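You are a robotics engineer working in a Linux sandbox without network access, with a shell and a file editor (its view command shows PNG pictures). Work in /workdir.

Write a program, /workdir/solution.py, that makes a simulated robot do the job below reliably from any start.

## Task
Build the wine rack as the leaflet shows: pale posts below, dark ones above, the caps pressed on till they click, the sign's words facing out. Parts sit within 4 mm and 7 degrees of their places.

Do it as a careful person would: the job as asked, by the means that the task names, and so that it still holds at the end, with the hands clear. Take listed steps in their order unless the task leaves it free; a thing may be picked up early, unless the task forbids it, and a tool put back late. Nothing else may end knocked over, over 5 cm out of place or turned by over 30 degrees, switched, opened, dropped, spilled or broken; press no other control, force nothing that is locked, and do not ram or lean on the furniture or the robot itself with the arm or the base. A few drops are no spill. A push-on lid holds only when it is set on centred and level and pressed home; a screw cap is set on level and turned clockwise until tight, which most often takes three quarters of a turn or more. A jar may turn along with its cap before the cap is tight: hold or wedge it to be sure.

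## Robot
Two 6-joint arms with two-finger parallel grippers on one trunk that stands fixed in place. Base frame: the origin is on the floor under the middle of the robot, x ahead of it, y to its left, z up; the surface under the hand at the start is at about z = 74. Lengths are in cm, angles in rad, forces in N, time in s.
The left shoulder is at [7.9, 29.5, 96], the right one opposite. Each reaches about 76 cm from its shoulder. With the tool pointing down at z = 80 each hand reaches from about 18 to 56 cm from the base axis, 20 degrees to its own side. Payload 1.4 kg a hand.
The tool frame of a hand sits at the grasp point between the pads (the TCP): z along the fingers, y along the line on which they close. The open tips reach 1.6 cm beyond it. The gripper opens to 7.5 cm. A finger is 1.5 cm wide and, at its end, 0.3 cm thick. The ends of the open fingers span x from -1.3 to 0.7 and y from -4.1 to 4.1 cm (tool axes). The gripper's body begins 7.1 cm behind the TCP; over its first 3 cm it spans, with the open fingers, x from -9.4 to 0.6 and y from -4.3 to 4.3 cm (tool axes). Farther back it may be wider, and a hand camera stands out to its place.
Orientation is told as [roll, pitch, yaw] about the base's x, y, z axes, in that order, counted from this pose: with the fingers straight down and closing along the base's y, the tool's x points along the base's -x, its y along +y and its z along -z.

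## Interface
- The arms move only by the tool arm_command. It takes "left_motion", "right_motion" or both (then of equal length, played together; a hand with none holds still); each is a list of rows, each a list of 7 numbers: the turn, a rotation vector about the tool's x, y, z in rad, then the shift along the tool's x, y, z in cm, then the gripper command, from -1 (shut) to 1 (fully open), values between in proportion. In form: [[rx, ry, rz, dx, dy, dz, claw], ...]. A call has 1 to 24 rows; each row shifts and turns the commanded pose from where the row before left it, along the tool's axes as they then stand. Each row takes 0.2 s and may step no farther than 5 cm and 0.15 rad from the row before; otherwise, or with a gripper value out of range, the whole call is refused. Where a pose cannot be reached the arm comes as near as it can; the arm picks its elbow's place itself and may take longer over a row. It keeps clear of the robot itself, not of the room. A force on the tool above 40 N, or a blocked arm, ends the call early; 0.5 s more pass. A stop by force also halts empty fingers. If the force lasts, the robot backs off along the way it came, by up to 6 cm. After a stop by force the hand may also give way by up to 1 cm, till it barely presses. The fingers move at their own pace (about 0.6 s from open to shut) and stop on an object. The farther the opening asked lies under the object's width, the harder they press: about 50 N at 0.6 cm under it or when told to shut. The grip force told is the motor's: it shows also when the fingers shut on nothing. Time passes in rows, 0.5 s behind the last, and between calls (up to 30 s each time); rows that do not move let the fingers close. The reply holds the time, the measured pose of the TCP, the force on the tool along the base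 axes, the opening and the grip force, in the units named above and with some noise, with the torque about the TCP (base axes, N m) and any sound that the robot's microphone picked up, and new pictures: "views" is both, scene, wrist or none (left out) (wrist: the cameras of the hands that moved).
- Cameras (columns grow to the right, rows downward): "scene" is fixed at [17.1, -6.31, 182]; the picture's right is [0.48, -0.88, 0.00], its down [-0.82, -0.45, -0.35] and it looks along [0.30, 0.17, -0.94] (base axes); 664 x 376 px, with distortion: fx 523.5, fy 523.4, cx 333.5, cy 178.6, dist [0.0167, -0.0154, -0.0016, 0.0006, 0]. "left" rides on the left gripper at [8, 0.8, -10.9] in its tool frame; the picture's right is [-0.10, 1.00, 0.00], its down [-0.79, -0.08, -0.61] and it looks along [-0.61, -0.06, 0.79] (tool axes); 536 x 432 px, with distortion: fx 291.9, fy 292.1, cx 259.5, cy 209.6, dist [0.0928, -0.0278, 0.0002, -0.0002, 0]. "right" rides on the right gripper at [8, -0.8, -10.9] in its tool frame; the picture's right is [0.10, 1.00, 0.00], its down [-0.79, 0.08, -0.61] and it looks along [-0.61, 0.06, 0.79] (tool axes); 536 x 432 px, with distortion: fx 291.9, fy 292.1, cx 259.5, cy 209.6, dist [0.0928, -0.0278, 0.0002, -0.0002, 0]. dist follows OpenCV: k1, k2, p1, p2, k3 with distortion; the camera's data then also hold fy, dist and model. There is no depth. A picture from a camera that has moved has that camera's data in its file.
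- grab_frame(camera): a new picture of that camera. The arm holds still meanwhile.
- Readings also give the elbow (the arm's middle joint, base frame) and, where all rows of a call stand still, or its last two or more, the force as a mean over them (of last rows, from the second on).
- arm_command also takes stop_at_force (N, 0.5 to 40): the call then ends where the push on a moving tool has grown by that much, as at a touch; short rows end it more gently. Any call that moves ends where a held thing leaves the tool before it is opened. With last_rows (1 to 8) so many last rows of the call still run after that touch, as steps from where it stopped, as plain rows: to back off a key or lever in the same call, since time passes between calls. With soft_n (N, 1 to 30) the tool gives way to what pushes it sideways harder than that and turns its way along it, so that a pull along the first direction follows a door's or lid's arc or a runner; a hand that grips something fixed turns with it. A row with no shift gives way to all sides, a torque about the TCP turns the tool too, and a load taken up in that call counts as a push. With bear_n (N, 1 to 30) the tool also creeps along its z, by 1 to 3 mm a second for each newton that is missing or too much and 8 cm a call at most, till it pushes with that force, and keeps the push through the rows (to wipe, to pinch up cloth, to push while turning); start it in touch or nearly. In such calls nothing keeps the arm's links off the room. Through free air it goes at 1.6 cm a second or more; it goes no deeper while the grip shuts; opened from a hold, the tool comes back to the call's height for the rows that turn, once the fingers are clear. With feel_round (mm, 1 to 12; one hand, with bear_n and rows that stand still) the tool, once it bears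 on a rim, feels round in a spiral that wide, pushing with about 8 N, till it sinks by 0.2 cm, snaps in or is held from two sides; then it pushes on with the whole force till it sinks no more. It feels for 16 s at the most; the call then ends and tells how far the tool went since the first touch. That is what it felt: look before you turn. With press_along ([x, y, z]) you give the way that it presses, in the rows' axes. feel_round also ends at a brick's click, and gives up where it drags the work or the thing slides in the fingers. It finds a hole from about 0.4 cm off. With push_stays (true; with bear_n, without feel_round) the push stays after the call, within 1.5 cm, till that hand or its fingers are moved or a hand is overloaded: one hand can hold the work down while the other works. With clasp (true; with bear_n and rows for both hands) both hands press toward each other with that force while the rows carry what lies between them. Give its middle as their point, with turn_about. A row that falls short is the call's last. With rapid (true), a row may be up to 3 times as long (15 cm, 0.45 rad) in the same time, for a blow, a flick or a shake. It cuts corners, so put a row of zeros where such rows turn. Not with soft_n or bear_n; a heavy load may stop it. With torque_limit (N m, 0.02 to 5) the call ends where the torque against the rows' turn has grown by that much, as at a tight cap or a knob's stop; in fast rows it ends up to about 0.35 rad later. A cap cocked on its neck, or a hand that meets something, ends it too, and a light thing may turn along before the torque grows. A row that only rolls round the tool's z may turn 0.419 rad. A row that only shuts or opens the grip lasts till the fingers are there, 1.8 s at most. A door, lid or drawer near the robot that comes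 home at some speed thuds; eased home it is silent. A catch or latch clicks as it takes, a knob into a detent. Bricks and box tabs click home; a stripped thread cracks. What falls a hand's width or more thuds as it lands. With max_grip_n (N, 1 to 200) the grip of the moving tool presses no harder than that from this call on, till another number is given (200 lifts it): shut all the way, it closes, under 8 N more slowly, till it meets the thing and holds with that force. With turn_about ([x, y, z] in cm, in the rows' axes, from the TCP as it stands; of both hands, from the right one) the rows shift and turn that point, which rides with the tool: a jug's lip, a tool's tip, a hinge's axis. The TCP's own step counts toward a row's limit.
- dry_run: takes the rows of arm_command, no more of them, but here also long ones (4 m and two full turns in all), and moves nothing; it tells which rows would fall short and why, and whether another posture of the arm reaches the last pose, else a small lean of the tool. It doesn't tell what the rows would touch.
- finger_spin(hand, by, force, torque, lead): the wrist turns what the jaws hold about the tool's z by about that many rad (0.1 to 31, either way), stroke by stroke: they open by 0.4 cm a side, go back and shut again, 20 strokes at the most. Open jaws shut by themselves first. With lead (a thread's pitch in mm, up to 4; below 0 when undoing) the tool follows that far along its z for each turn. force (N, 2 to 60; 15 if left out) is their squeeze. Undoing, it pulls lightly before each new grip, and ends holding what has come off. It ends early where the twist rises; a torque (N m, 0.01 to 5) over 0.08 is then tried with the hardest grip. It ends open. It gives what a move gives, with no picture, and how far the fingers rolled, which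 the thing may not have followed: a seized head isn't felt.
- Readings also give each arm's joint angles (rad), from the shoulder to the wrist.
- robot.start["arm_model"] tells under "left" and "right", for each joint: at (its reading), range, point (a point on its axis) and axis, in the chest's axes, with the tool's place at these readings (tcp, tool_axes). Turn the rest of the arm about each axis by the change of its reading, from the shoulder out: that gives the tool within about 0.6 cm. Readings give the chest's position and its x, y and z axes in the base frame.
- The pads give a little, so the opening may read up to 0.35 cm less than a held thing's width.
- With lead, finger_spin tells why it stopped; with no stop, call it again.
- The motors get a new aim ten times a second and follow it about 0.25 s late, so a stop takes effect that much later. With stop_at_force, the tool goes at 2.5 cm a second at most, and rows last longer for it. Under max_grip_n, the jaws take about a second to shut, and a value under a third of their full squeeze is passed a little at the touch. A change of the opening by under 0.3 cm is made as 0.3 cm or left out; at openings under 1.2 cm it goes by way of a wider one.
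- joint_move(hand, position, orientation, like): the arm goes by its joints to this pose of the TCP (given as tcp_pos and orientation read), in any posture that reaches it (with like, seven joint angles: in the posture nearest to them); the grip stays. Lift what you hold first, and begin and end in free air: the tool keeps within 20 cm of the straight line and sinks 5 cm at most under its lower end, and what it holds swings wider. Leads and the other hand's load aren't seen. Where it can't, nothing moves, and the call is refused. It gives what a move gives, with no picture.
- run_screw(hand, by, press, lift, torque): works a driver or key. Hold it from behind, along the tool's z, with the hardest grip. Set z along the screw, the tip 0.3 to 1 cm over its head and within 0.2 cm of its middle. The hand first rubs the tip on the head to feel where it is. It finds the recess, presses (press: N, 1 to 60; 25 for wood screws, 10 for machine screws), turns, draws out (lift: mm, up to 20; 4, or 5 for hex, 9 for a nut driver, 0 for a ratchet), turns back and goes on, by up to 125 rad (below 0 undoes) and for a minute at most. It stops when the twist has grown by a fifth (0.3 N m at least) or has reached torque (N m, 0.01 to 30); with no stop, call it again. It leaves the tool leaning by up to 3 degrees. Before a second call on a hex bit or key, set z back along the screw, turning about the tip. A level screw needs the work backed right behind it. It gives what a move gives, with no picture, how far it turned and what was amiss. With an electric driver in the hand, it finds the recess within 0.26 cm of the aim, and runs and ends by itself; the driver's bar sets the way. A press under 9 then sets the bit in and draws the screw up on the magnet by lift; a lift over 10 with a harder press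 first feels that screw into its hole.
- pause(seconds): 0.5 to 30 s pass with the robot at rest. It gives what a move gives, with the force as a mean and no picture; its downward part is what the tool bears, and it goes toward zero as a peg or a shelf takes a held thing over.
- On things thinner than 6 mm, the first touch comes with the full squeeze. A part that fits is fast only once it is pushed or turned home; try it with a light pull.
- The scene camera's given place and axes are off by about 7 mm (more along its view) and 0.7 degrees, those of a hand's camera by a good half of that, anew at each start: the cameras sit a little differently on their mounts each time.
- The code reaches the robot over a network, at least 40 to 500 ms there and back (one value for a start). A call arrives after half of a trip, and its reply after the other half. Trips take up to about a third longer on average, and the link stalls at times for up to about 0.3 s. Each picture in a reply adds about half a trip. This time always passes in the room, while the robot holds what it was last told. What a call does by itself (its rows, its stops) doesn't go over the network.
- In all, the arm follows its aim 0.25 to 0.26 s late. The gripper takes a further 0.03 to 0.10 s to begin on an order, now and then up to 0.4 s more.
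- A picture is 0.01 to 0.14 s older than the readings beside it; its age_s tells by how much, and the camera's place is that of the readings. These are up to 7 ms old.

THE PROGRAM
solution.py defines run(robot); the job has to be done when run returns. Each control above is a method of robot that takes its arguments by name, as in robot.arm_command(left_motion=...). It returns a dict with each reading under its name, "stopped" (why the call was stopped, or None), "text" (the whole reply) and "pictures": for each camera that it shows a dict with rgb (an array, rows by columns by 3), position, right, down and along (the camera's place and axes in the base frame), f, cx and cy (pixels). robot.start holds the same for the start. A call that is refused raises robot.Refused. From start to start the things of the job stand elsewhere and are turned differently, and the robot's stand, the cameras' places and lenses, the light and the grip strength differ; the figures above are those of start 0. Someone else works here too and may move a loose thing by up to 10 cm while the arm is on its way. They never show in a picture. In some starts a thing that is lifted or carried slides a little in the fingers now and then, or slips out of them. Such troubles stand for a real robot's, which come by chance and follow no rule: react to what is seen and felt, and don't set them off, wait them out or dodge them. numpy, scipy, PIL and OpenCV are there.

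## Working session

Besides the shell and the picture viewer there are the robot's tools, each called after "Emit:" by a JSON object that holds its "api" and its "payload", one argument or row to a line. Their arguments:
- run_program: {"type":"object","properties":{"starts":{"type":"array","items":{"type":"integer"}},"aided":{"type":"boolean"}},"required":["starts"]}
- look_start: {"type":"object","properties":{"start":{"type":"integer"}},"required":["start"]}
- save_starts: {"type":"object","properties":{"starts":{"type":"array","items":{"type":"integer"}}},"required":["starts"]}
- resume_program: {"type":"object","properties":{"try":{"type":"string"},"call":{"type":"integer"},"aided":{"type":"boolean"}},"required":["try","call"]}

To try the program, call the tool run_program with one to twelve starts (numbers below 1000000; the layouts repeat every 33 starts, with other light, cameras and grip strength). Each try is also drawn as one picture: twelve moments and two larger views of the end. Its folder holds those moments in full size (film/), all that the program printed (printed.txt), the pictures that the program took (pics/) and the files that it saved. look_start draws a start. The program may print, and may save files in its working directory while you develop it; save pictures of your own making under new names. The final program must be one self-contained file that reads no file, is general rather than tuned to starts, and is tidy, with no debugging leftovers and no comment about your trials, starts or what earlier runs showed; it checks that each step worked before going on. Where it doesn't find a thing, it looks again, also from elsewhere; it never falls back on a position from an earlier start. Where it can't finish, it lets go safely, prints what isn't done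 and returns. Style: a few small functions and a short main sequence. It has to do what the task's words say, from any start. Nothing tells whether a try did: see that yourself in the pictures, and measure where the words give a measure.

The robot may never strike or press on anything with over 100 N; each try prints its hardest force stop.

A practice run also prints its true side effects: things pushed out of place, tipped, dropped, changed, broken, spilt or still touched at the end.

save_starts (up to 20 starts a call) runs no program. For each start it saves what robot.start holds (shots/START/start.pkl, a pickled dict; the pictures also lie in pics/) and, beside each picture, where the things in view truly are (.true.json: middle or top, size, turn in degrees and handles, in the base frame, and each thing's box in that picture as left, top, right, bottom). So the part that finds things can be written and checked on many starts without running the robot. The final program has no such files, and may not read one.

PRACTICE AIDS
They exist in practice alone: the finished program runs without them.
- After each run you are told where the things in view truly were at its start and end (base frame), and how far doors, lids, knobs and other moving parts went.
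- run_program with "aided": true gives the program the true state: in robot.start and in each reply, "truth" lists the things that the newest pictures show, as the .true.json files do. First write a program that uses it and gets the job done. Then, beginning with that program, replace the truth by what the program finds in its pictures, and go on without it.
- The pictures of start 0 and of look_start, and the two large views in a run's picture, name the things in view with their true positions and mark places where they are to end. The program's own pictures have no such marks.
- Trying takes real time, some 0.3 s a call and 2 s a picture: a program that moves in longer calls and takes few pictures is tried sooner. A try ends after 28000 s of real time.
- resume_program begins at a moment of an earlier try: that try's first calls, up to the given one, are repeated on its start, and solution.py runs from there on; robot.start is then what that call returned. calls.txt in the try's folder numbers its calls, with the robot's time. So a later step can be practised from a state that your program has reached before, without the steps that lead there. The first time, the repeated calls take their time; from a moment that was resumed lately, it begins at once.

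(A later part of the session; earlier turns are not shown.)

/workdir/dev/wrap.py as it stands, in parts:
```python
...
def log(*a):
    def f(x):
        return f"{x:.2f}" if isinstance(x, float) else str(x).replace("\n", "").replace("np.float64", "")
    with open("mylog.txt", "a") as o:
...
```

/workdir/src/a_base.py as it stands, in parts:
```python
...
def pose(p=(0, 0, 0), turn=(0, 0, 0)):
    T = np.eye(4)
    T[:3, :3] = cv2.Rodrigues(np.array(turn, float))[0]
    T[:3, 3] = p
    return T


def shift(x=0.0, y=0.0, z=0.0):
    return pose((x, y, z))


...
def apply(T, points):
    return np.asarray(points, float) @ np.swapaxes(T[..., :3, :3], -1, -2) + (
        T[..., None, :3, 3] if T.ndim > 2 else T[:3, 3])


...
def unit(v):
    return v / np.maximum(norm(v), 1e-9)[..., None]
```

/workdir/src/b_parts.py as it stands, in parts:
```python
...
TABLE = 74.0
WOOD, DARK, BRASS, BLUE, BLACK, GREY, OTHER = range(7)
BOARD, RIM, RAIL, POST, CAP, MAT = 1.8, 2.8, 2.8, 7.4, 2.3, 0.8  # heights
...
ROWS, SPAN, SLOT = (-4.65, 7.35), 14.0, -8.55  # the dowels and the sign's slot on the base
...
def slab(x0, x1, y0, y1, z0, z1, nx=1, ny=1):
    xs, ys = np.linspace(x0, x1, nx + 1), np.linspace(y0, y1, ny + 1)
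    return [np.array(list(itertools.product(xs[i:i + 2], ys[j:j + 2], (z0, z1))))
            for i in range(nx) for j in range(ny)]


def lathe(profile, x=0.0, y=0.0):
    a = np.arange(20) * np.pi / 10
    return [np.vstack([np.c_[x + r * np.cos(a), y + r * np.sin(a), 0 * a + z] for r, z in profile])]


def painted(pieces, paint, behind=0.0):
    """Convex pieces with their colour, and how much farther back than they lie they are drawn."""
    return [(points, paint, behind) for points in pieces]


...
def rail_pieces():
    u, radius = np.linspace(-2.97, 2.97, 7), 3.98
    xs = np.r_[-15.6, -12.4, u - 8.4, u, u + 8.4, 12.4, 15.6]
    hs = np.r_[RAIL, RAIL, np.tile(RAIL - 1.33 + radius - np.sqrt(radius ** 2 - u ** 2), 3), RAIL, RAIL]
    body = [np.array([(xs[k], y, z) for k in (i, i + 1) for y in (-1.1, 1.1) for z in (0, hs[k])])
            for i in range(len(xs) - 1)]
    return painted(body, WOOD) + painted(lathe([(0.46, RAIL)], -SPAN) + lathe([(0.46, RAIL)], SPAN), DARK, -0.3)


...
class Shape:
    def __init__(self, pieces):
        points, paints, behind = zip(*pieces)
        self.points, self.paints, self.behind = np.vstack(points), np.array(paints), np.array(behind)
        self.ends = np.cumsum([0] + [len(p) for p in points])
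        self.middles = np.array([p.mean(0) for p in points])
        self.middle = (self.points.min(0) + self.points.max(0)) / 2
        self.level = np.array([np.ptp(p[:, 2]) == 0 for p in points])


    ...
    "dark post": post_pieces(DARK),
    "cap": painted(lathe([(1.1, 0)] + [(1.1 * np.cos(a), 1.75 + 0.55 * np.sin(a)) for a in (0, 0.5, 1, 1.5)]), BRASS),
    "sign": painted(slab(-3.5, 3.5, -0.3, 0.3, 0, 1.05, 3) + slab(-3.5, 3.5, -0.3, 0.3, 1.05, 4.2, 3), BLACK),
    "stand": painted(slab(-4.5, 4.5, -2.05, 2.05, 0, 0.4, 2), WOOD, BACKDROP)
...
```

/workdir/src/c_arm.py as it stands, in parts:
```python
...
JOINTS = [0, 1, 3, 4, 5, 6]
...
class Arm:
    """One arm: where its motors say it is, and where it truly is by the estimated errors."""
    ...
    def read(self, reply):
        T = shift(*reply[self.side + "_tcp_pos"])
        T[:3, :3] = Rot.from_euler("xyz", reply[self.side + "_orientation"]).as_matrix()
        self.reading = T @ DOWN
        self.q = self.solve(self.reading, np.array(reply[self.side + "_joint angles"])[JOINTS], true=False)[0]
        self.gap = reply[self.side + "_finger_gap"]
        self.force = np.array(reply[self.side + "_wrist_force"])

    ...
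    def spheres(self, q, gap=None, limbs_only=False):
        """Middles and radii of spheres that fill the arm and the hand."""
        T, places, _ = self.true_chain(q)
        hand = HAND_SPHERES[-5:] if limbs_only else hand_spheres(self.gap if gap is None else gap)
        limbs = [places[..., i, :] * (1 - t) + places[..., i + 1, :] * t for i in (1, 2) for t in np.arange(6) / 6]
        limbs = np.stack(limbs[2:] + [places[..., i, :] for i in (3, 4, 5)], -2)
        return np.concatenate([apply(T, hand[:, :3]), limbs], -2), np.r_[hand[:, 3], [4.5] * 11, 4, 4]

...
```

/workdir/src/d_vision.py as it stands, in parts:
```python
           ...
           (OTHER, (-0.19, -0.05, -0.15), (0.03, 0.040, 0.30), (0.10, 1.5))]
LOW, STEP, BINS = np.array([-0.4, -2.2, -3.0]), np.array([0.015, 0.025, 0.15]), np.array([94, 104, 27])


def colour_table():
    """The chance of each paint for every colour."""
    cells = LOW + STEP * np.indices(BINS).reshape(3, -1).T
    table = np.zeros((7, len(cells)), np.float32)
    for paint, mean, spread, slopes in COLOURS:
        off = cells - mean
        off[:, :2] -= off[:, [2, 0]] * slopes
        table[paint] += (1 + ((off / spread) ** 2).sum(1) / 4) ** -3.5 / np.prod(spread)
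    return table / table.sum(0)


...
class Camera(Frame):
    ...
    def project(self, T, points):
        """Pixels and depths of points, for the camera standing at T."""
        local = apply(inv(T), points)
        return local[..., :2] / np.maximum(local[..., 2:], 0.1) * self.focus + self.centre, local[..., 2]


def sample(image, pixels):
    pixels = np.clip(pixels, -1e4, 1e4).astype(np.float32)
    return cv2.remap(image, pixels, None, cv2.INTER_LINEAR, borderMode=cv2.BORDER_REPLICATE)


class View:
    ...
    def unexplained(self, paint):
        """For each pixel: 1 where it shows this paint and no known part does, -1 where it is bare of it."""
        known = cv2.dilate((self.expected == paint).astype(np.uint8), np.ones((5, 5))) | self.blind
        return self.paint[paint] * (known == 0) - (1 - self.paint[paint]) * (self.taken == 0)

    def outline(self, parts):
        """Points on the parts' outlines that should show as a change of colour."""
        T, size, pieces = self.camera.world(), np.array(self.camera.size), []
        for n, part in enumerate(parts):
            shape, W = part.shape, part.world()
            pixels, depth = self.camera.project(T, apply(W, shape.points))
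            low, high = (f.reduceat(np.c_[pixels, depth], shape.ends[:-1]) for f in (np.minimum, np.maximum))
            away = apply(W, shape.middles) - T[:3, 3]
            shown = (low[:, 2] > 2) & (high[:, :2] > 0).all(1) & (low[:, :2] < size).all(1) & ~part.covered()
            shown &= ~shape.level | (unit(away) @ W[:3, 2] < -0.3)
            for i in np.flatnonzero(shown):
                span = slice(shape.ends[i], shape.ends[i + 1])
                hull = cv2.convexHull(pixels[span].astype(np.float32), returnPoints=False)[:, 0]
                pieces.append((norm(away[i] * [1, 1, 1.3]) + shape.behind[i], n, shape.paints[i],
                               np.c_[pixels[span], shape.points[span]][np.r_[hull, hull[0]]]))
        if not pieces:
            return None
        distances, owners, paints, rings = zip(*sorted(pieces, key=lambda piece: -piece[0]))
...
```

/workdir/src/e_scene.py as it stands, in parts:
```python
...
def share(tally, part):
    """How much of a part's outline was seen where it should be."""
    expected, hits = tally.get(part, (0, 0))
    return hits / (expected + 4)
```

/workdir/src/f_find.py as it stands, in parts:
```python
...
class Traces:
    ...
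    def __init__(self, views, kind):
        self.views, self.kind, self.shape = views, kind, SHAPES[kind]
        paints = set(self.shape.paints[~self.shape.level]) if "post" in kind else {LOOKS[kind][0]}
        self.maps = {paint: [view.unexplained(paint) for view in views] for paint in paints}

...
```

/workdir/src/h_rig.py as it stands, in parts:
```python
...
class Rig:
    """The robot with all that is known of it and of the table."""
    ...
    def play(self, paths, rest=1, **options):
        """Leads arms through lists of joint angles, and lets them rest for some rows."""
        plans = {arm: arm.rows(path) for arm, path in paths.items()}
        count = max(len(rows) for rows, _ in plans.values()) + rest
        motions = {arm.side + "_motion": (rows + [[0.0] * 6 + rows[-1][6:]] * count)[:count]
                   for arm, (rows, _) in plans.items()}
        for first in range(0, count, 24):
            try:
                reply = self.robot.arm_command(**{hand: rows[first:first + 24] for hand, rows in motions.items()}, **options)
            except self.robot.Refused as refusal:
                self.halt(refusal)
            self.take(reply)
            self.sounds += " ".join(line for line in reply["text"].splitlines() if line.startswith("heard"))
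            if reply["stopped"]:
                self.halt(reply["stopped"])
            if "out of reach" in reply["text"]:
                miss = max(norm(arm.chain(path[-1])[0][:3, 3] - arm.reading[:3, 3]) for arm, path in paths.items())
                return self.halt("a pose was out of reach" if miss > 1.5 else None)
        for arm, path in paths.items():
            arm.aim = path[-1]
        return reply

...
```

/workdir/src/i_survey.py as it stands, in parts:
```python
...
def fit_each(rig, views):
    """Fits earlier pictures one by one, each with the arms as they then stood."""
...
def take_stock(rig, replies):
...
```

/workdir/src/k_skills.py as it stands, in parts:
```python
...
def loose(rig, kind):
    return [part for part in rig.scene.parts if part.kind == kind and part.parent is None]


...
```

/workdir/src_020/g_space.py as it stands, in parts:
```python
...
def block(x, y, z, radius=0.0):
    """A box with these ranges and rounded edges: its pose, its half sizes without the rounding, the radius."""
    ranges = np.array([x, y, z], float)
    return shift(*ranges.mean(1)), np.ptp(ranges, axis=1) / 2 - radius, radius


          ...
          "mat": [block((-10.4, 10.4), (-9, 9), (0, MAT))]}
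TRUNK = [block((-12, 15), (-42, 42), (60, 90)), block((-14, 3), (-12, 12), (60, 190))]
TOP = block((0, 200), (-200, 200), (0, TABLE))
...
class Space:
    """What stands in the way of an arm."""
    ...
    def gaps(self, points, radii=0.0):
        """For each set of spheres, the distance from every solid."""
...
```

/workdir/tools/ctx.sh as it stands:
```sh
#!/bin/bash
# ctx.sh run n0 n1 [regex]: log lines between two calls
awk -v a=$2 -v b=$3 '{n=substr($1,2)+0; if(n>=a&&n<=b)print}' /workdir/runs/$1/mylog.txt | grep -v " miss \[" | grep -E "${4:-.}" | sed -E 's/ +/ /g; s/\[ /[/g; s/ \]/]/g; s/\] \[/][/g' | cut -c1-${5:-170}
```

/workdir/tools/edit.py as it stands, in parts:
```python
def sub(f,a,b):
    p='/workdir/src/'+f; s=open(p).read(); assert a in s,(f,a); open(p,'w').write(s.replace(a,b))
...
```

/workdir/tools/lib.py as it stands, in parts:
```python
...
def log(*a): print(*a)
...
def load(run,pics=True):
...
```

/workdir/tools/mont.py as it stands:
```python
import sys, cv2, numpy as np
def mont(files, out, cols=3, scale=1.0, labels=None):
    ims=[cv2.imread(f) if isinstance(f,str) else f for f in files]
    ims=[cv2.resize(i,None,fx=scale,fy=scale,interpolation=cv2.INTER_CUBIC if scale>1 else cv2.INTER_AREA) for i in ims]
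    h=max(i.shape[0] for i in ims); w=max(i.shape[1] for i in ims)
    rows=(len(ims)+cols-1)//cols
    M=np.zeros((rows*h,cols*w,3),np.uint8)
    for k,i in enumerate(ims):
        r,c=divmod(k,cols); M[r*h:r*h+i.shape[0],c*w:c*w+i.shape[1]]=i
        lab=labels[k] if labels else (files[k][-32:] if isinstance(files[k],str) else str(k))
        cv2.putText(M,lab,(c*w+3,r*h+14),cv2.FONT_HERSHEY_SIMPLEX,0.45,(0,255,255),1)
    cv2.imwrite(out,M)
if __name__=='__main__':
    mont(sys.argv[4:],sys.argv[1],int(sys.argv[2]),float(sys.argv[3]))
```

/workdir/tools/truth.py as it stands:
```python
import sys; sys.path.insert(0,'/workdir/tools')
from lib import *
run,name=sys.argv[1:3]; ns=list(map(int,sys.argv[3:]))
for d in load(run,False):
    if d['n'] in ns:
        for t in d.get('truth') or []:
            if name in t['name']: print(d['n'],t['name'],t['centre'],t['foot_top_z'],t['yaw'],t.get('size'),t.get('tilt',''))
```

View /workdir/view/a.png

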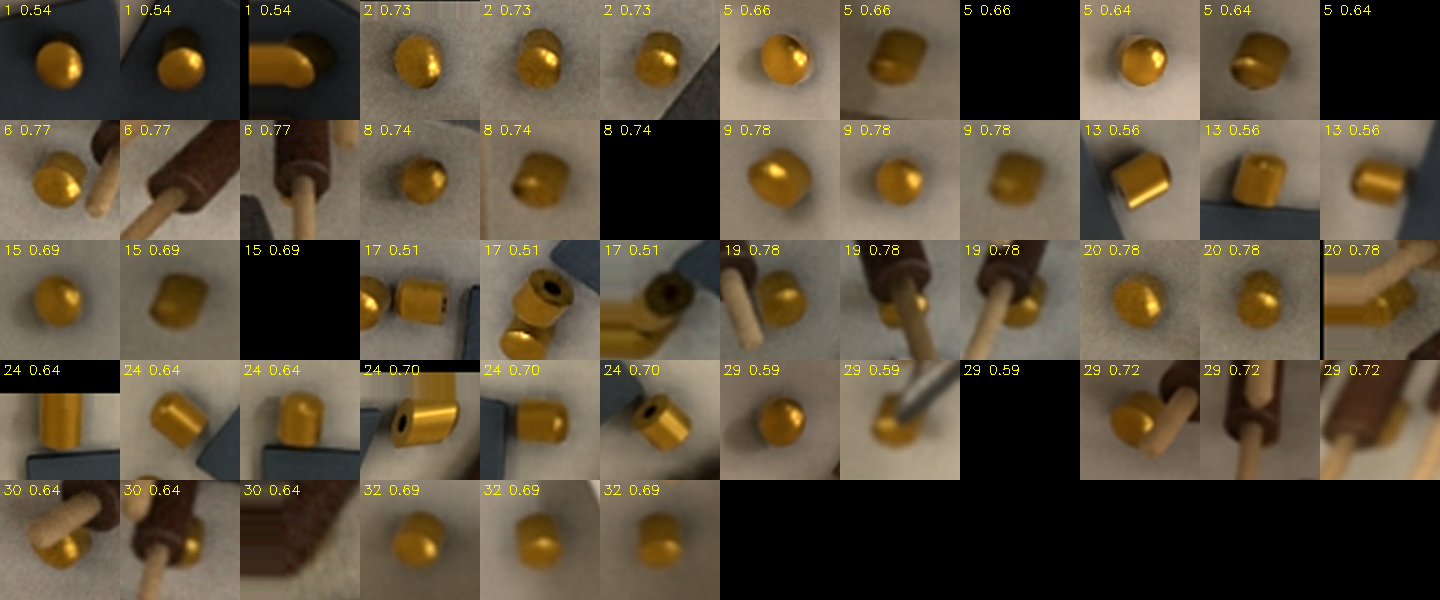

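```bash
cd /workdir; tools/ctx.sh 026_start17 715 715 "match|EXAM" 100;  tools/ctx.sh 026_start17 739 739 "match|EXAM" 100; tools/ctx.sh 026_start17 813 813 "match|EXAM" 100; python3 tools/crops.py 026_start17 31.1 -12.7 75 3 725 790 12
```

```text
[715 1475s] match 115 119 [51.85 -40.64 75.11][0.06 -0. -1.][1. -0. 0.06]
[715 1475s] match 118 121 [51.85 -40.64 75.11][0.06 0. -1.][1. -0. 0.06]
[715 1475s] match 118 122 [51.85 -40.63 75.11][-0.06 0. 1.][1. -0.01 0.06]
[715 1475s] match 104 122 [51.82 -40.61 75.1][0.07 -0.07 1.][0.99 -0.13 -0.08]
[715 1475s] match 69 119 [51.77 -40.63 75.13][0.34 -0.94 -0.][0.08 0.03 1.]
[715 1475s] match 67 119 [51.76 -40.63 75.17][0.57 -0.82 -0.01][0.07 0.04 1.]
[715 1475s] match 66 119 [51.8 -40.64 75.1][0.28 -0.96 0.04][0.04 0.05 1.]
[715 1475s] match 56 116 [51.82 -40.55 75.14][-0.4 0.52 -0.75][0.5 -0.56 -0.66]
[715 1475s] match 59 114 [51.76 -40.72 74.85][-0.96 0.16 -0.24][0.23 -0.07 -0.97]
[715 1475s] match 57 116 [51.77 -40.73 74.82][-0.92 0.32 -0.22][0.2 -0.09 -0.97]
[715 1475s] match 73 119 [51.79 -40.64 75.11][-0.96 0.26 0.08][0.09 0.03 1.]
[715 1475s] match 66 118 [51.88 -40.68 75.09][-0.07 0.5 -0.86][0.03 0.87 0.5]
[715 1475s] EXAMINED cap 0.94 [51.85 -40.64 75.11] x [0.06 0. -1.] z [1. -0. 0.06]
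[739 1528s] match 123 123 [31.06 -12.67 75.03][-0.03 0.05 -1.][-0.51 0.86 0.06]
[739 1528s] match 125 125 [31.07 -12.68 75.04][-0.03 0.05 -1.][-0.51 0.86 0.06]
[739 1528s] match 124 124 [31.06 -12.68 75.04][-0.02 0.03 -1.][-0.5 0.86 0.04]
[739 1528s] match 88 117 [31.12 -12.83 75.2][-0.99 -0.07 -0.1][-0.09 -0.17 0.98]
[739 1528s] match 117 123 [31.23 -12.94 74.91][0.06 -0.13 0.99][0.5 -0.85 -0.14]
[739 1528s] match 90 117 [31.13 -12.82 75.2][-0.98 -0.17 -0.12][-0.09 -0.16 0.98]
[739 1528s] match 108 121 [31.22 -12.94 75.01][0.16 -0.24 -0.96][0.44 -0.85 0.29]
[739 1528s] match 84 116 [31.13 -12.82 75.2][0.15 -0.98 -0.13][-0.04 -0.14 0.99]
[739 1528s] match 90 117 [31.13 -12.83 75.2][0.69 0.71 0.18][-0.08 -0.16 0.98]
[739 1528s] match 92 120 [31.21 -12.93 74.91][-0.56 0.67 -0.48][0.31 -0.36 -0.88]
[739 1528s] match 86 116 [31.16 -12.73 74.73][0.38 -0.91 -0.15][0.07 0.19 -0.98]
[739 1528s] match 88 116 [31.15 -12.74 74.73][0.18 -0.97 -0.17][0.07 0.18 -0.98]
[739 1528s] EXAMINED cap 0.97 [31.07 -12.68 75.04] x [-0.03 0.05 -1.] z [-0.51 0.86 0.06]
[813 1699s] match 125 126 [23.99 -12.91 75.12][-0.03 -0.01 -1.][-1. 0.04 0.03]
[813 1699s] match 124 126 [23.99 -12.91 75.12][-0.04 -0. -1.][-1. 0.04 0.04]
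[813 1699s] match 125 126 [23.99 -12.91 75.12][-0.04 -0.01 -1.][-1. 0.03 0.04]
[813 1699s] match 124 126 [24. -12.92 75.14][-0.01 0. -1.][-1. 0.05 0.01]
[813 1699s] match 75 120 [24.17 -13.01 75.3][-0.62 0.7 0.36][0.16 -0.34 0.93]
[813 1699s] match 75 122 [24.18 -12.92 75.31][-0.83 0.52 0.19][0.18 -0.08 0.98]
[813 1699s] match 71 120 [24.17 -13.01 75.29][0.2 -0.91 -0.36][0.11 -0.34 0.93]
[813 1699s] match 75 121 [24.17 -13.01 75.31][0.18 -0.9 -0.39][0.12 -0.37 0.92]
[813 1699s] match 77 122 [24.07 -12.88 74.88][0.91 -0.36 -0.2][-0.21 0.02 -0.98]
[813 1699s] match 73 122 [24.08 -12.87 74.86][0.78 -0.57 -0.26][-0.19 0.18 -0.97]
[813 1699s] match 76 121 [24.08 -12.88 74.88][-0.96 -0.27 0.11][-0.12 0. -0.99]
[813 1699s] match 76 124 [24.06 -12.91 74.89][-0.94 -0.12 0.31][-0.31 -0.03 -0.95]
[813 1699s] EXAMINED cap 0.96 [23.99 -12.91 75.12] x [-0.03 -0.01 -1.] z [-1. 0.04 0.03]
12
```

View /workdir/view/a.png

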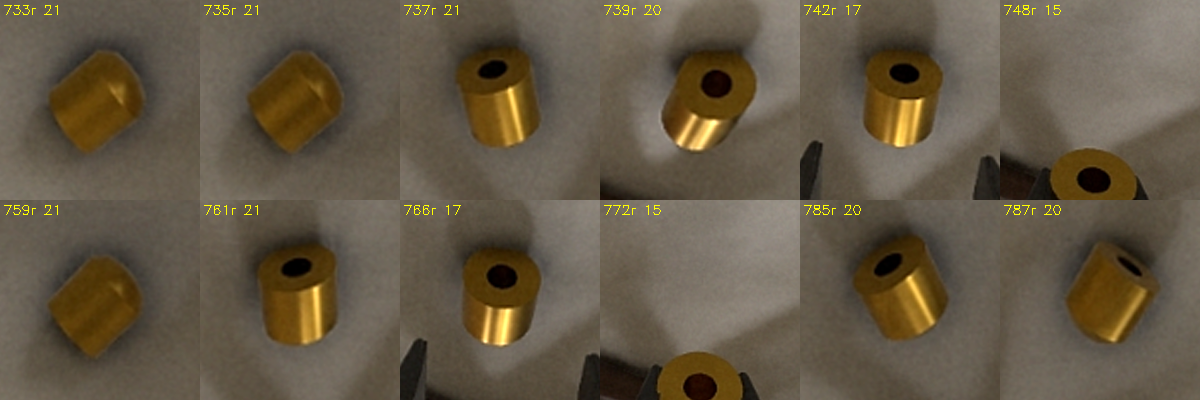

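```bash
cd /workdir; python3 - <<'E'
import sys,re; sys.path.insert(0,'tools')
from lib import *
import collections
for run in sorted(os.listdir('runs')):
    if run<'025': continue
    for d in load(run,False):
        t=[l for l in d.get('text','').splitlines() if 'out of reach' in l]
        if t: print(run[4:],d['n'],t[0][:5],re.sub(r'.*\(row','(row',t[0])[:110],np.round(d[t[0].split()[0]+'_tcp_pos']),np.round(d[t[0].split()[0]+'_joint angles'],1)) if not(run=='025_start6' and 358<d['n']<372) else None
E
tools/ctx.sh 026_start17 19 64 "CARRY|gripped|move|sighting|TROUBLE|SEATED" 110 | head -30; python3 tools/truth.py 026_start17 sign 22 33 35 37 39 41 43 59
```

```text
start19 70 right (row 2: the arm would meet the robot's body; short by 0.5 cm and 0.0 rad) [21. 11. 76.] [ 1.2  0.7  0.   1.8  0.2  1.3 -0.5]
start17 818 left  (row 2: the arm would meet the robot's body; short by 0.6 cm and 0.017 rad) [ 24. -15.  82.] [ 1.2  0.8  0.   1.4  0.9  1.5 -1.9]
start17 828 left  (row 6: the arm would meet the robot's body; short by 0.4 cm and 0.0 rad) [ 24. -14.  82.] [ 1.2  0.8  0.   1.4  0.9  1.5 -1.9]
start17 831 left  (row 3: the arm would meet the robot's body; short by 1.3 cm and 0.0 rad) [ 23. -14.  82.] [ 1.2  0.8  0.   1.4  0.9  1.5 -1.9]
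start17 845 left  (row 2: the arm would meet the robot's body; short by 0.5 cm and 0.017 rad) [ 23. -15.  82.] [ 1.2  0.8  0.   1.4  0.9  1.5 -1.9]
start17 859 left  (row 2: the arm would meet the robot's body; short by 0.6 cm and 0.017 rad) [ 23. -15.  82.] [ 1.2  0.8  0.   1.4  0.9  1.5 -1.9]
[19 35s] CARRY sign [24.75 -25.12 74.4] to [31.2 -13. 74.] left grasp 16 way 0 cost 1.44 0.44
[19 35s] move right 1 [25.7 -34.25 101.88]
[20 68s] move left 1 [24.36 -22.9 81.74]
[25 78s] gripped sign 0.53 [0.2 -0.02 -0.08 -0. 0.01 -0.]
[26 79s] move left 2 [31.3 -12.9 80.36]
[27 82s] TROUBLE stopped in row 13 (left hand): the held thing left the tool; the commanded pose is now the me
[28 83s] move right 1 [25.68 -34.27 101.91]
[30 85s] move left 1 [24.95 34.23 102.67]
[32 90s] move right 1 [33.54 -12.41 85.76]
[34 95s] move left 1 [39.88 4.01 90.13]
[36 102s] sighting sign [18.4 1.6 81.4] 0.44
[36 102s] move left 1 [24.97 34.18 102.69]
[37 110s] move right 1 [18.35 -0.69 94.08]
[39 112s] move right 2 [16.98 -1.75 93.92]
[41 120s] move right 1 [18.31 -1.08 93.95]
[43 124s] sighting sign [24.8 4. 84.2] 0.43
[43 124s] move right 1 [24.76 -3.44 95.02]
[45 132s] move right 1 [22.72 -4.01 94.67]
[47 138s] move right 1 [23.33 -0.52 94.77]
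[49 144s] move right 1 [33.51 -32.49 86.06]
[51 152s] move left 1 [35.9 -11.78 85.47]
[53 158s] sighting sign [31.2 -13.6 74.6] 0.59
[53 158s] move left 1 [30.76 -10.78 86.4]
[55 167s] move left 1 [29.9 -12.91 86.38]
[57 172s] move left 1 [35.85 -7.66 84.58]
[59 178s] CARRY sign [32.16 -12.58 74.] to [38.96 13.31 75.75] left grasp 13 way 0 cost 0.72 1.13
[59 178s] move left 2 [32.16 -12.58 81.9]
22 slate sign [24.3, -24.9, 76.5] [74.4, 78.6] -81.0 [7.0, 0.6, 4.2] 0
33 slate sign [31.7, -12.5, 76.1] [74.0, 78.2] -129.0 [7.0, 0.6, 4.2] 0
35 slate sign [31.7, -12.5, 76.1] [74.0, 78.2] -129.0 [7.0, 0.6, 4.2] 0
37 slate sign [31.7, -12.5, 76.1] [74.0, 78.2] -129.0 [7.0, 0.6, 4.2] 0
39 slate sign [31.7, -12.5, 76.1] [74.0, 78.2] -129.0 [7.0, 0.6, 4.2] 0
41 slate sign [31.7, -12.5, 76.1] [74.0, 78.2] -129.0 [7.0, 0.6, 4.2] 0
43 slate sign [31.7, -12.5, 76.1] [74.0, 78.2] -129.0 [7.0, 0.6, 4.2] 0
59 slate sign [31.7, -12.5, 76.1] [74.0, 78.2] -129.0 [7.0, 0.6, 4.2] 0
```

```bash
cd /workdir; cat > tools/t14.py <<'E'
import sys; sys.path.insert(0,'/workdir/tools')
from lib import *
import types,re
rows=[]
for run in sorted(os.listdir('/workdir/runs')):
    if not os.path.exists(f'/workdir/runs/{run}/log.pkl') or run<'017': continue
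    L=load(run,False); d0=L[0]; d0['pictures']={c:{**p,'rgb':np.zeros((432,536,3))} for c,p in d0['pics'].items()}
    arms=[Arm(s,d0) for s in('left','right')]; ok=[]
    for d in L[1:]:
        for a in arms:
            if a.side+'_joint angles' not in d: continue
            a.q=np.array(d[a.side+'_joint angles'])[JOINTS]; a.gap=d[a.side+'_finger_gap']
            p,r=a.spheres(a.q); g=Space(a,TRUNK,[]).gaps(p[:,None],r[:,None]); g[-13:-7]=99; i,j=np.unravel_index(g.argmin(),g.shape)
            hit=any("robot's body" in l and l.startswith(a.side) for l in d['text'].splitlines())
            if hit: print(run,d['n'],a.side,'gap %.1f'%g.min(),i-len(p),j,p[i],r[i],np.round(d[a.side+'_tcp_pos']))
            elif g.min()<3.5: ok.append((round(g.min(),1),run,d['n'],i-len(p),j,p[i].round(1).tolist()))
    rows+=sorted(ok)[:1]
for r in sorted(rows)[:14]: print('ok',*r)
E
python3 tools/t14.py
```

```text
017_start25 58 right gap 1.9 -25 0 [18.85 17.35 87.13] 2.0 [22. 13. 77.]
020_start19 206 right gap 0.8 -25 0 [17.8  13.14 88.83] 2.0 [21. 11. 78.]
025_start19 70 right gap 1.0 -25 0 [18.04 13.51 87.59] 2.0 [21. 11. 76.]
026_start17 818 left gap -0.1 -27 0 [ 16.81 -11.05  90.68] 2.0 [ 24. -15.  82.]
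026_start17 828 left gap -0.0 -27 0 [ 16.78 -10.66  90.83] 2.0 [ 24. -14.  82.]
026_start17 831 left gap -0.5 -27 0 [ 16.39 -10.78  90.44] 2.0 [ 23. -14.  82.]
026_start17 845 left gap -0.4 -27 0 [ 16.43 -10.92  90.65] 2.0 [ 23. -15.  82.]
026_start17 859 left gap -0.3 -27 0 [ 16.55 -10.97  90.6 ] 2.0 [ 23. -15.  82.]
ok -0.6 020_start9 91 -14 0 [17.0, 7.9, 86.6]
ok -0.5 026_start17 833 -27 0 [16.5, -11.1, 90.4]
ok 0.7 020_start19 207 -25 0 [17.7, 12.6, 88.3]
ok 0.8 017_start0 585 -5 1 [8.3, -10.3, 124.2]
ok 0.8 025_start6 502 -4 1 [8.2, -13.0, 124.0]
ok 1.1 025_start19 68 -25 0 [18.1, 13.8, 88.5]
ok 1.2 020_start0 438 -14 0 [18.8, -12.3, 87.6]
ok 1.2 020_start4 635 -14 0 [9.8, 12.0, 93.8]
ok 1.3 025_start0 519 -14 0 [18.9, -12.2, 87.6]
ok 1.4 026_start31 218 -62 0 [17.4, -6.8, 90.5]
ok 1.6 017_start10 370 -3 1 [9.1, 12.8, 115.5]
ok 1.6 020_start10 544 -14 1 [7.2, 9.2, 107.0]
ok 1.6 025_start4 415 -3 1 [9.1, -12.3, 124.7]
ok 1.7 017_start25 60 -57 0 [18.0, 17.6, 84.2]
```

```bash
cd /workdir; python3 tools/crops.py 026_start17 32.15 -12.57 76 5 30 64 12; cp view/a.png view/b.png; python3 tools/crops.py 026_start17 38.96 13.31 78 5 75 500 18; python3 -c "
import cv2,numpy as np
a,b=cv2.imread('view/b.png'),cv2.imread('view/a.png'); cv2.imwrite('view/a.png',np.vstack([a,b]))"
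```

```text
7
18
```

View /workdir/view/a.png

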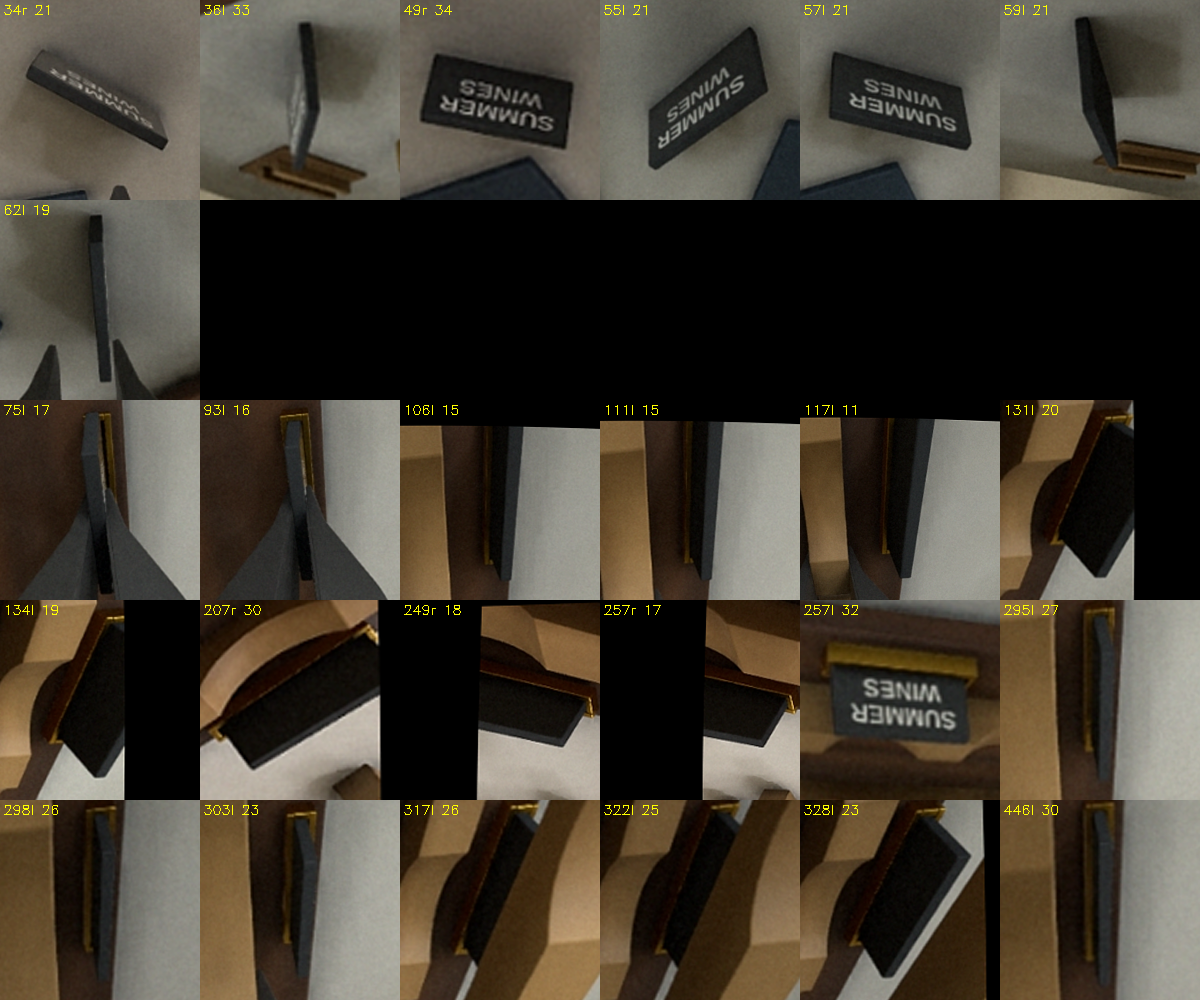

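```bash
cd /workdir; cat > /tmp/e2.py <<'E'
import sys; sys.path.insert(0,'/workdir/tools')
from edit import *
sub('b_parts.py',"WOOD, DARK, BRASS, BLUE, BLACK, GREY, OTHER = range(7)","WOOD, DARK, BRASS, BLUE, BLACK, GREY, OTHER, HOLE = range(8)")
sub('b_parts.py',"lathe([(0.46, RAIL)], SPAN), DARK, -0.3)","lathe([(0.46, RAIL)], SPAN), HOLE, -0.3)")
sub('b_parts.py',"for a in (0, 0.5, 1, 1.5)]), BRASS),","for a in (0, 0.5, 1, 1.5)]), BRASS)\n    + painted(lathe([(0.44, 0)]), HOLE, -0.5),")
sub('b_parts.py',"        self.level = np.array([np.ptp(p[:, 2]) == 0 for p in points])","        self.facing = np.array([(np.ptp(p[:, 2]) == 0) * (1 if p[0, 2] else -1) for p in points])  # of flat pieces: up or down")
sub('d_vision.py',"    return table / table.sum(0)","    return np.vstack([table, table[DARK] + table[BLACK]]) / table.sum(0)")
sub('d_vision.py',"shown &= ~shape.level | (unit(away) @ W[:3, 2] < -0.3)","shown &= (shape.facing == 0) | (unit(away) @ W[:3, 2] * shape.facing < -0.3)")
sub('f_find.py','paints = set(self.shape.paints[~self.shape.level]) if','paints = set(self.shape.paints) if')
sub('d_vision.py',"""        known = cv2.dilate((self.expected == paint).astype(np.uint8), np.ones((5, 5))) | self.blind
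""","""        known = cv2.dilate((self.expected == paint).astype(np.uint8), np.ones((5, 5))) | self.blind
        pixels, depth = self.camera.project(self.T, TRUNK_POINTS)
        if paint == BLACK and (depth > 2).any():
            cv2.fillConvexPoly(known, cv2.convexHull(pixels[depth > 2].astype(np.int32)), 1)
""")
sub('d_vision.py',"def colour_table","TRUNK_POINTS = np.vstack(slab(-12, 16, -43, 43, 60, 91, 8, 24))\n\n\ndef colour_table")
sub('d_vision.py',"np.array([94, 104, 27])\n\n\nTRUNK","np.array([94, 104, 27])\nTRUNK")
sub('g_space.py',"block((-12, 15), (-42, 42), (60, 90))","block((-12, 15.8), (-42, 42), (60, 91))")
open('/workdir/src/f_find.py','a').write('''

def lettered(views, T):
    """The sign's pose, turned so that its words are where the pictures show them, and how clearly they do."""
    line, trials = np.array([[(x, -0.3, z) for x in np.linspace(-2.0, 2.0, 40)] for z in (2.9, 3.2, 3.5)]), []
    for axis in np.eye(4, 3):
        W = T @ pose((0, 0, 2.1), np.pi * axis) @ shift(z=-2.1)
        score = 0.1 * W[2, 2]
        for view in views:
            pixels, depth = view.camera.project(view.T, apply(W, line))
            facing = unit(W[:3, 3] - view.T[:3, 3]) @ W[:3, 1]
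            bare = (sample(view.paint[BLACK] + view.paint[GREY], pixels) > 0.4) & (sample(view.blind, pixels) == 0)
            if facing > 0.2 and depth.min() > 5 and bare.mean() > 0.7:
                green = np.log(sample(view.rgb, pixels)[..., 1] + 8)
                score += facing * np.clip(np.abs(green - ndimage.uniform_filter1d(green, 9))[bare].mean() / 0.04 - 1, -1, 2)
        trials.append((score, W))
    score, W = max(trials, key=lambda trial: trial[0])
    log("lettered", [round(t[0], 2) for t in trials])  # dev
    return W, score - max(other for other, V in trials if V[:3, 1] @ W[:3, 1] < 0)
''')
E
python3 /tmp/e2.py; cat > tools/t17.py <<'E'
# lettering in tours
import sys; sys.path.insert(0,'/workdir/tools')
from lib import *
import lib,types
lib.log=lambda *a:print(a[1],end=' ') if a[0]=='lettered' else None
runs={}
for d in sorted(glob.glob('/workdir/runs/0*_start*')):
    r=os.path.basename(d)
    if os.path.exists(d+'/log.pkl') and (r>='017' or r[:3] in('016','008')) and len(glob.glob(d+'/my*.png'))>=15 and r[:3] not in('021','022','023','024'): runs[int(r.split('start')[1])%33]=r
for s in map(int,sys.argv[1:]):
    run=runs[s]; L=[];d=f'/workdir/runs/{run}'
    with open(d+'/log.pkl','rb') as f:
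        while len(L)<7:
            n,name,kw,r=pickle.load(f)
            if n==0 or r['pics']: r['pictures']={c:{**p,'rgb':cv2.imread(d+'/'+p['file'])[...,::-1].copy()} for c,p in r['pics'].items()}; L.append(r)
    rig=Rig(types.SimpleNamespace(start=L[0])); got=[]; fm=lib.find_missing
    lib.find_missing=lambda rig,v:(got.append(v),fm(rig,v)); take_stock(rig,L[1:7]); lib.find_missing=fm
    views=got[0]; tally=fit_each(rig,views); print(s,[p.kind for p in rig.missing],end=' ')
    p=loose(rig,'sign')[0]; W,m=lettered(views,p.T); print('OK' if np.allclose(W,p.T) else 'WRONG','%.2f'%m,'caps',sorted(round(share(tally,c),2) for c in loose(rig,'cap'))[:2],'rails %.2f'%min(share(tally,c) for c in loose(rig,'rail')),flush=True)
E
cd tools; (OMP_NUM_THREADS=1 python3 t17.py 0 1 2 3 4 5 6 7 13 > ../view/f1.txt 2>&1 &); OMP_NUM_THREADS=1 timeout 570 python3 t17.py 17 18 19 20 21 22 23 24 25 2>&1| sed 's/np.float64//g'; sleep 15; sed 's/np.float64//g' ../view/f1.txt
```

```text
17 [] [(-0.1), (-0.1), (-0.04), (0.1)] OK 0.14 caps [(0.53), (0.87)] rails 0.86
18 [] [(-0.1), (-0.1), (0.1), (0.75)] OK 0.65 caps [(0.88), (0.91)] rails 0.83
19 [] [(-0.1), (-0.1), (0.1), (0.1)] WRONG 0.00 caps [(0.77), (0.86)] rails 0.78
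20 [] [(-0.1), (-0.1), (0.1), (0.1)] WRONG 0.00 caps [(0.77), (0.81)] rails 0.79
21 [] [(-0.1), (-0.1), (0.1), (0.78)] OK 0.68 caps [(0.82), (0.87)] rails 0.84
22 [] [(-0.1), (-0.1), (0.1), (0.55)] OK 0.45 caps [(0.8), (0.85)] rails 0.83
23 [] [(-0.1), (-0.1), (0.1), (0.1)] WRONG 0.00 caps [(0.89), (0.9)] rails 0.82
24 [] [(-0.1), (-0.1), (-0.21), (0.1)] OK 0.20 caps [(0.66), (0.71)] rails 0.88
25 [] [(-0.1), (-0.1), (0.1), (0.1)] WRONG 0.00 caps [(0.84), (0.9)] rails 0.78
0 [] [(-0.1), (-0.1), (-0.05), (0.55)] OK 0.60 caps [(0.9), (0.9)] rails 0.82
1 [] [(-0.1), (-0.1), (-0.04), (0.1)] OK 0.14 caps [(0.54), (0.88)] rails 0.81
2 [] [(-0.1), (-0.1), (0.05), (0.1)] OK 0.05 caps [(0.72), (0.86)] rails 0.61
3 [] [(-0.1), (-0.1), (0.1), (0.1)] WRONG 0.00 caps [(0.87), (0.87)] rails 0.88
4 [] [(-0.1), (-0.1), (-0.06), (0.1)] OK 0.16 caps [(0.88), (0.9)] rails 0.79
5 [] [(-0.1), (-0.1), (0.1), (0.1)] WRONG 0.00 caps [(0.63), (0.64)] rails 0.78
6 [] [(-0.1), (-0.1), (0.1), (0.1)] WRONG 0.00 caps [(0.76), (0.78)] rails 0.80
7 [] [(-0.1), (-0.1), (0.1), (0.7)] OK 0.60 caps [(0.84), (0.9)] rails 0.87
13 [] [(-0.1), (-0.1), (-0.04), (0.1)] OK 0.14 caps [(0.58), (0.84)] rails 0.75
```

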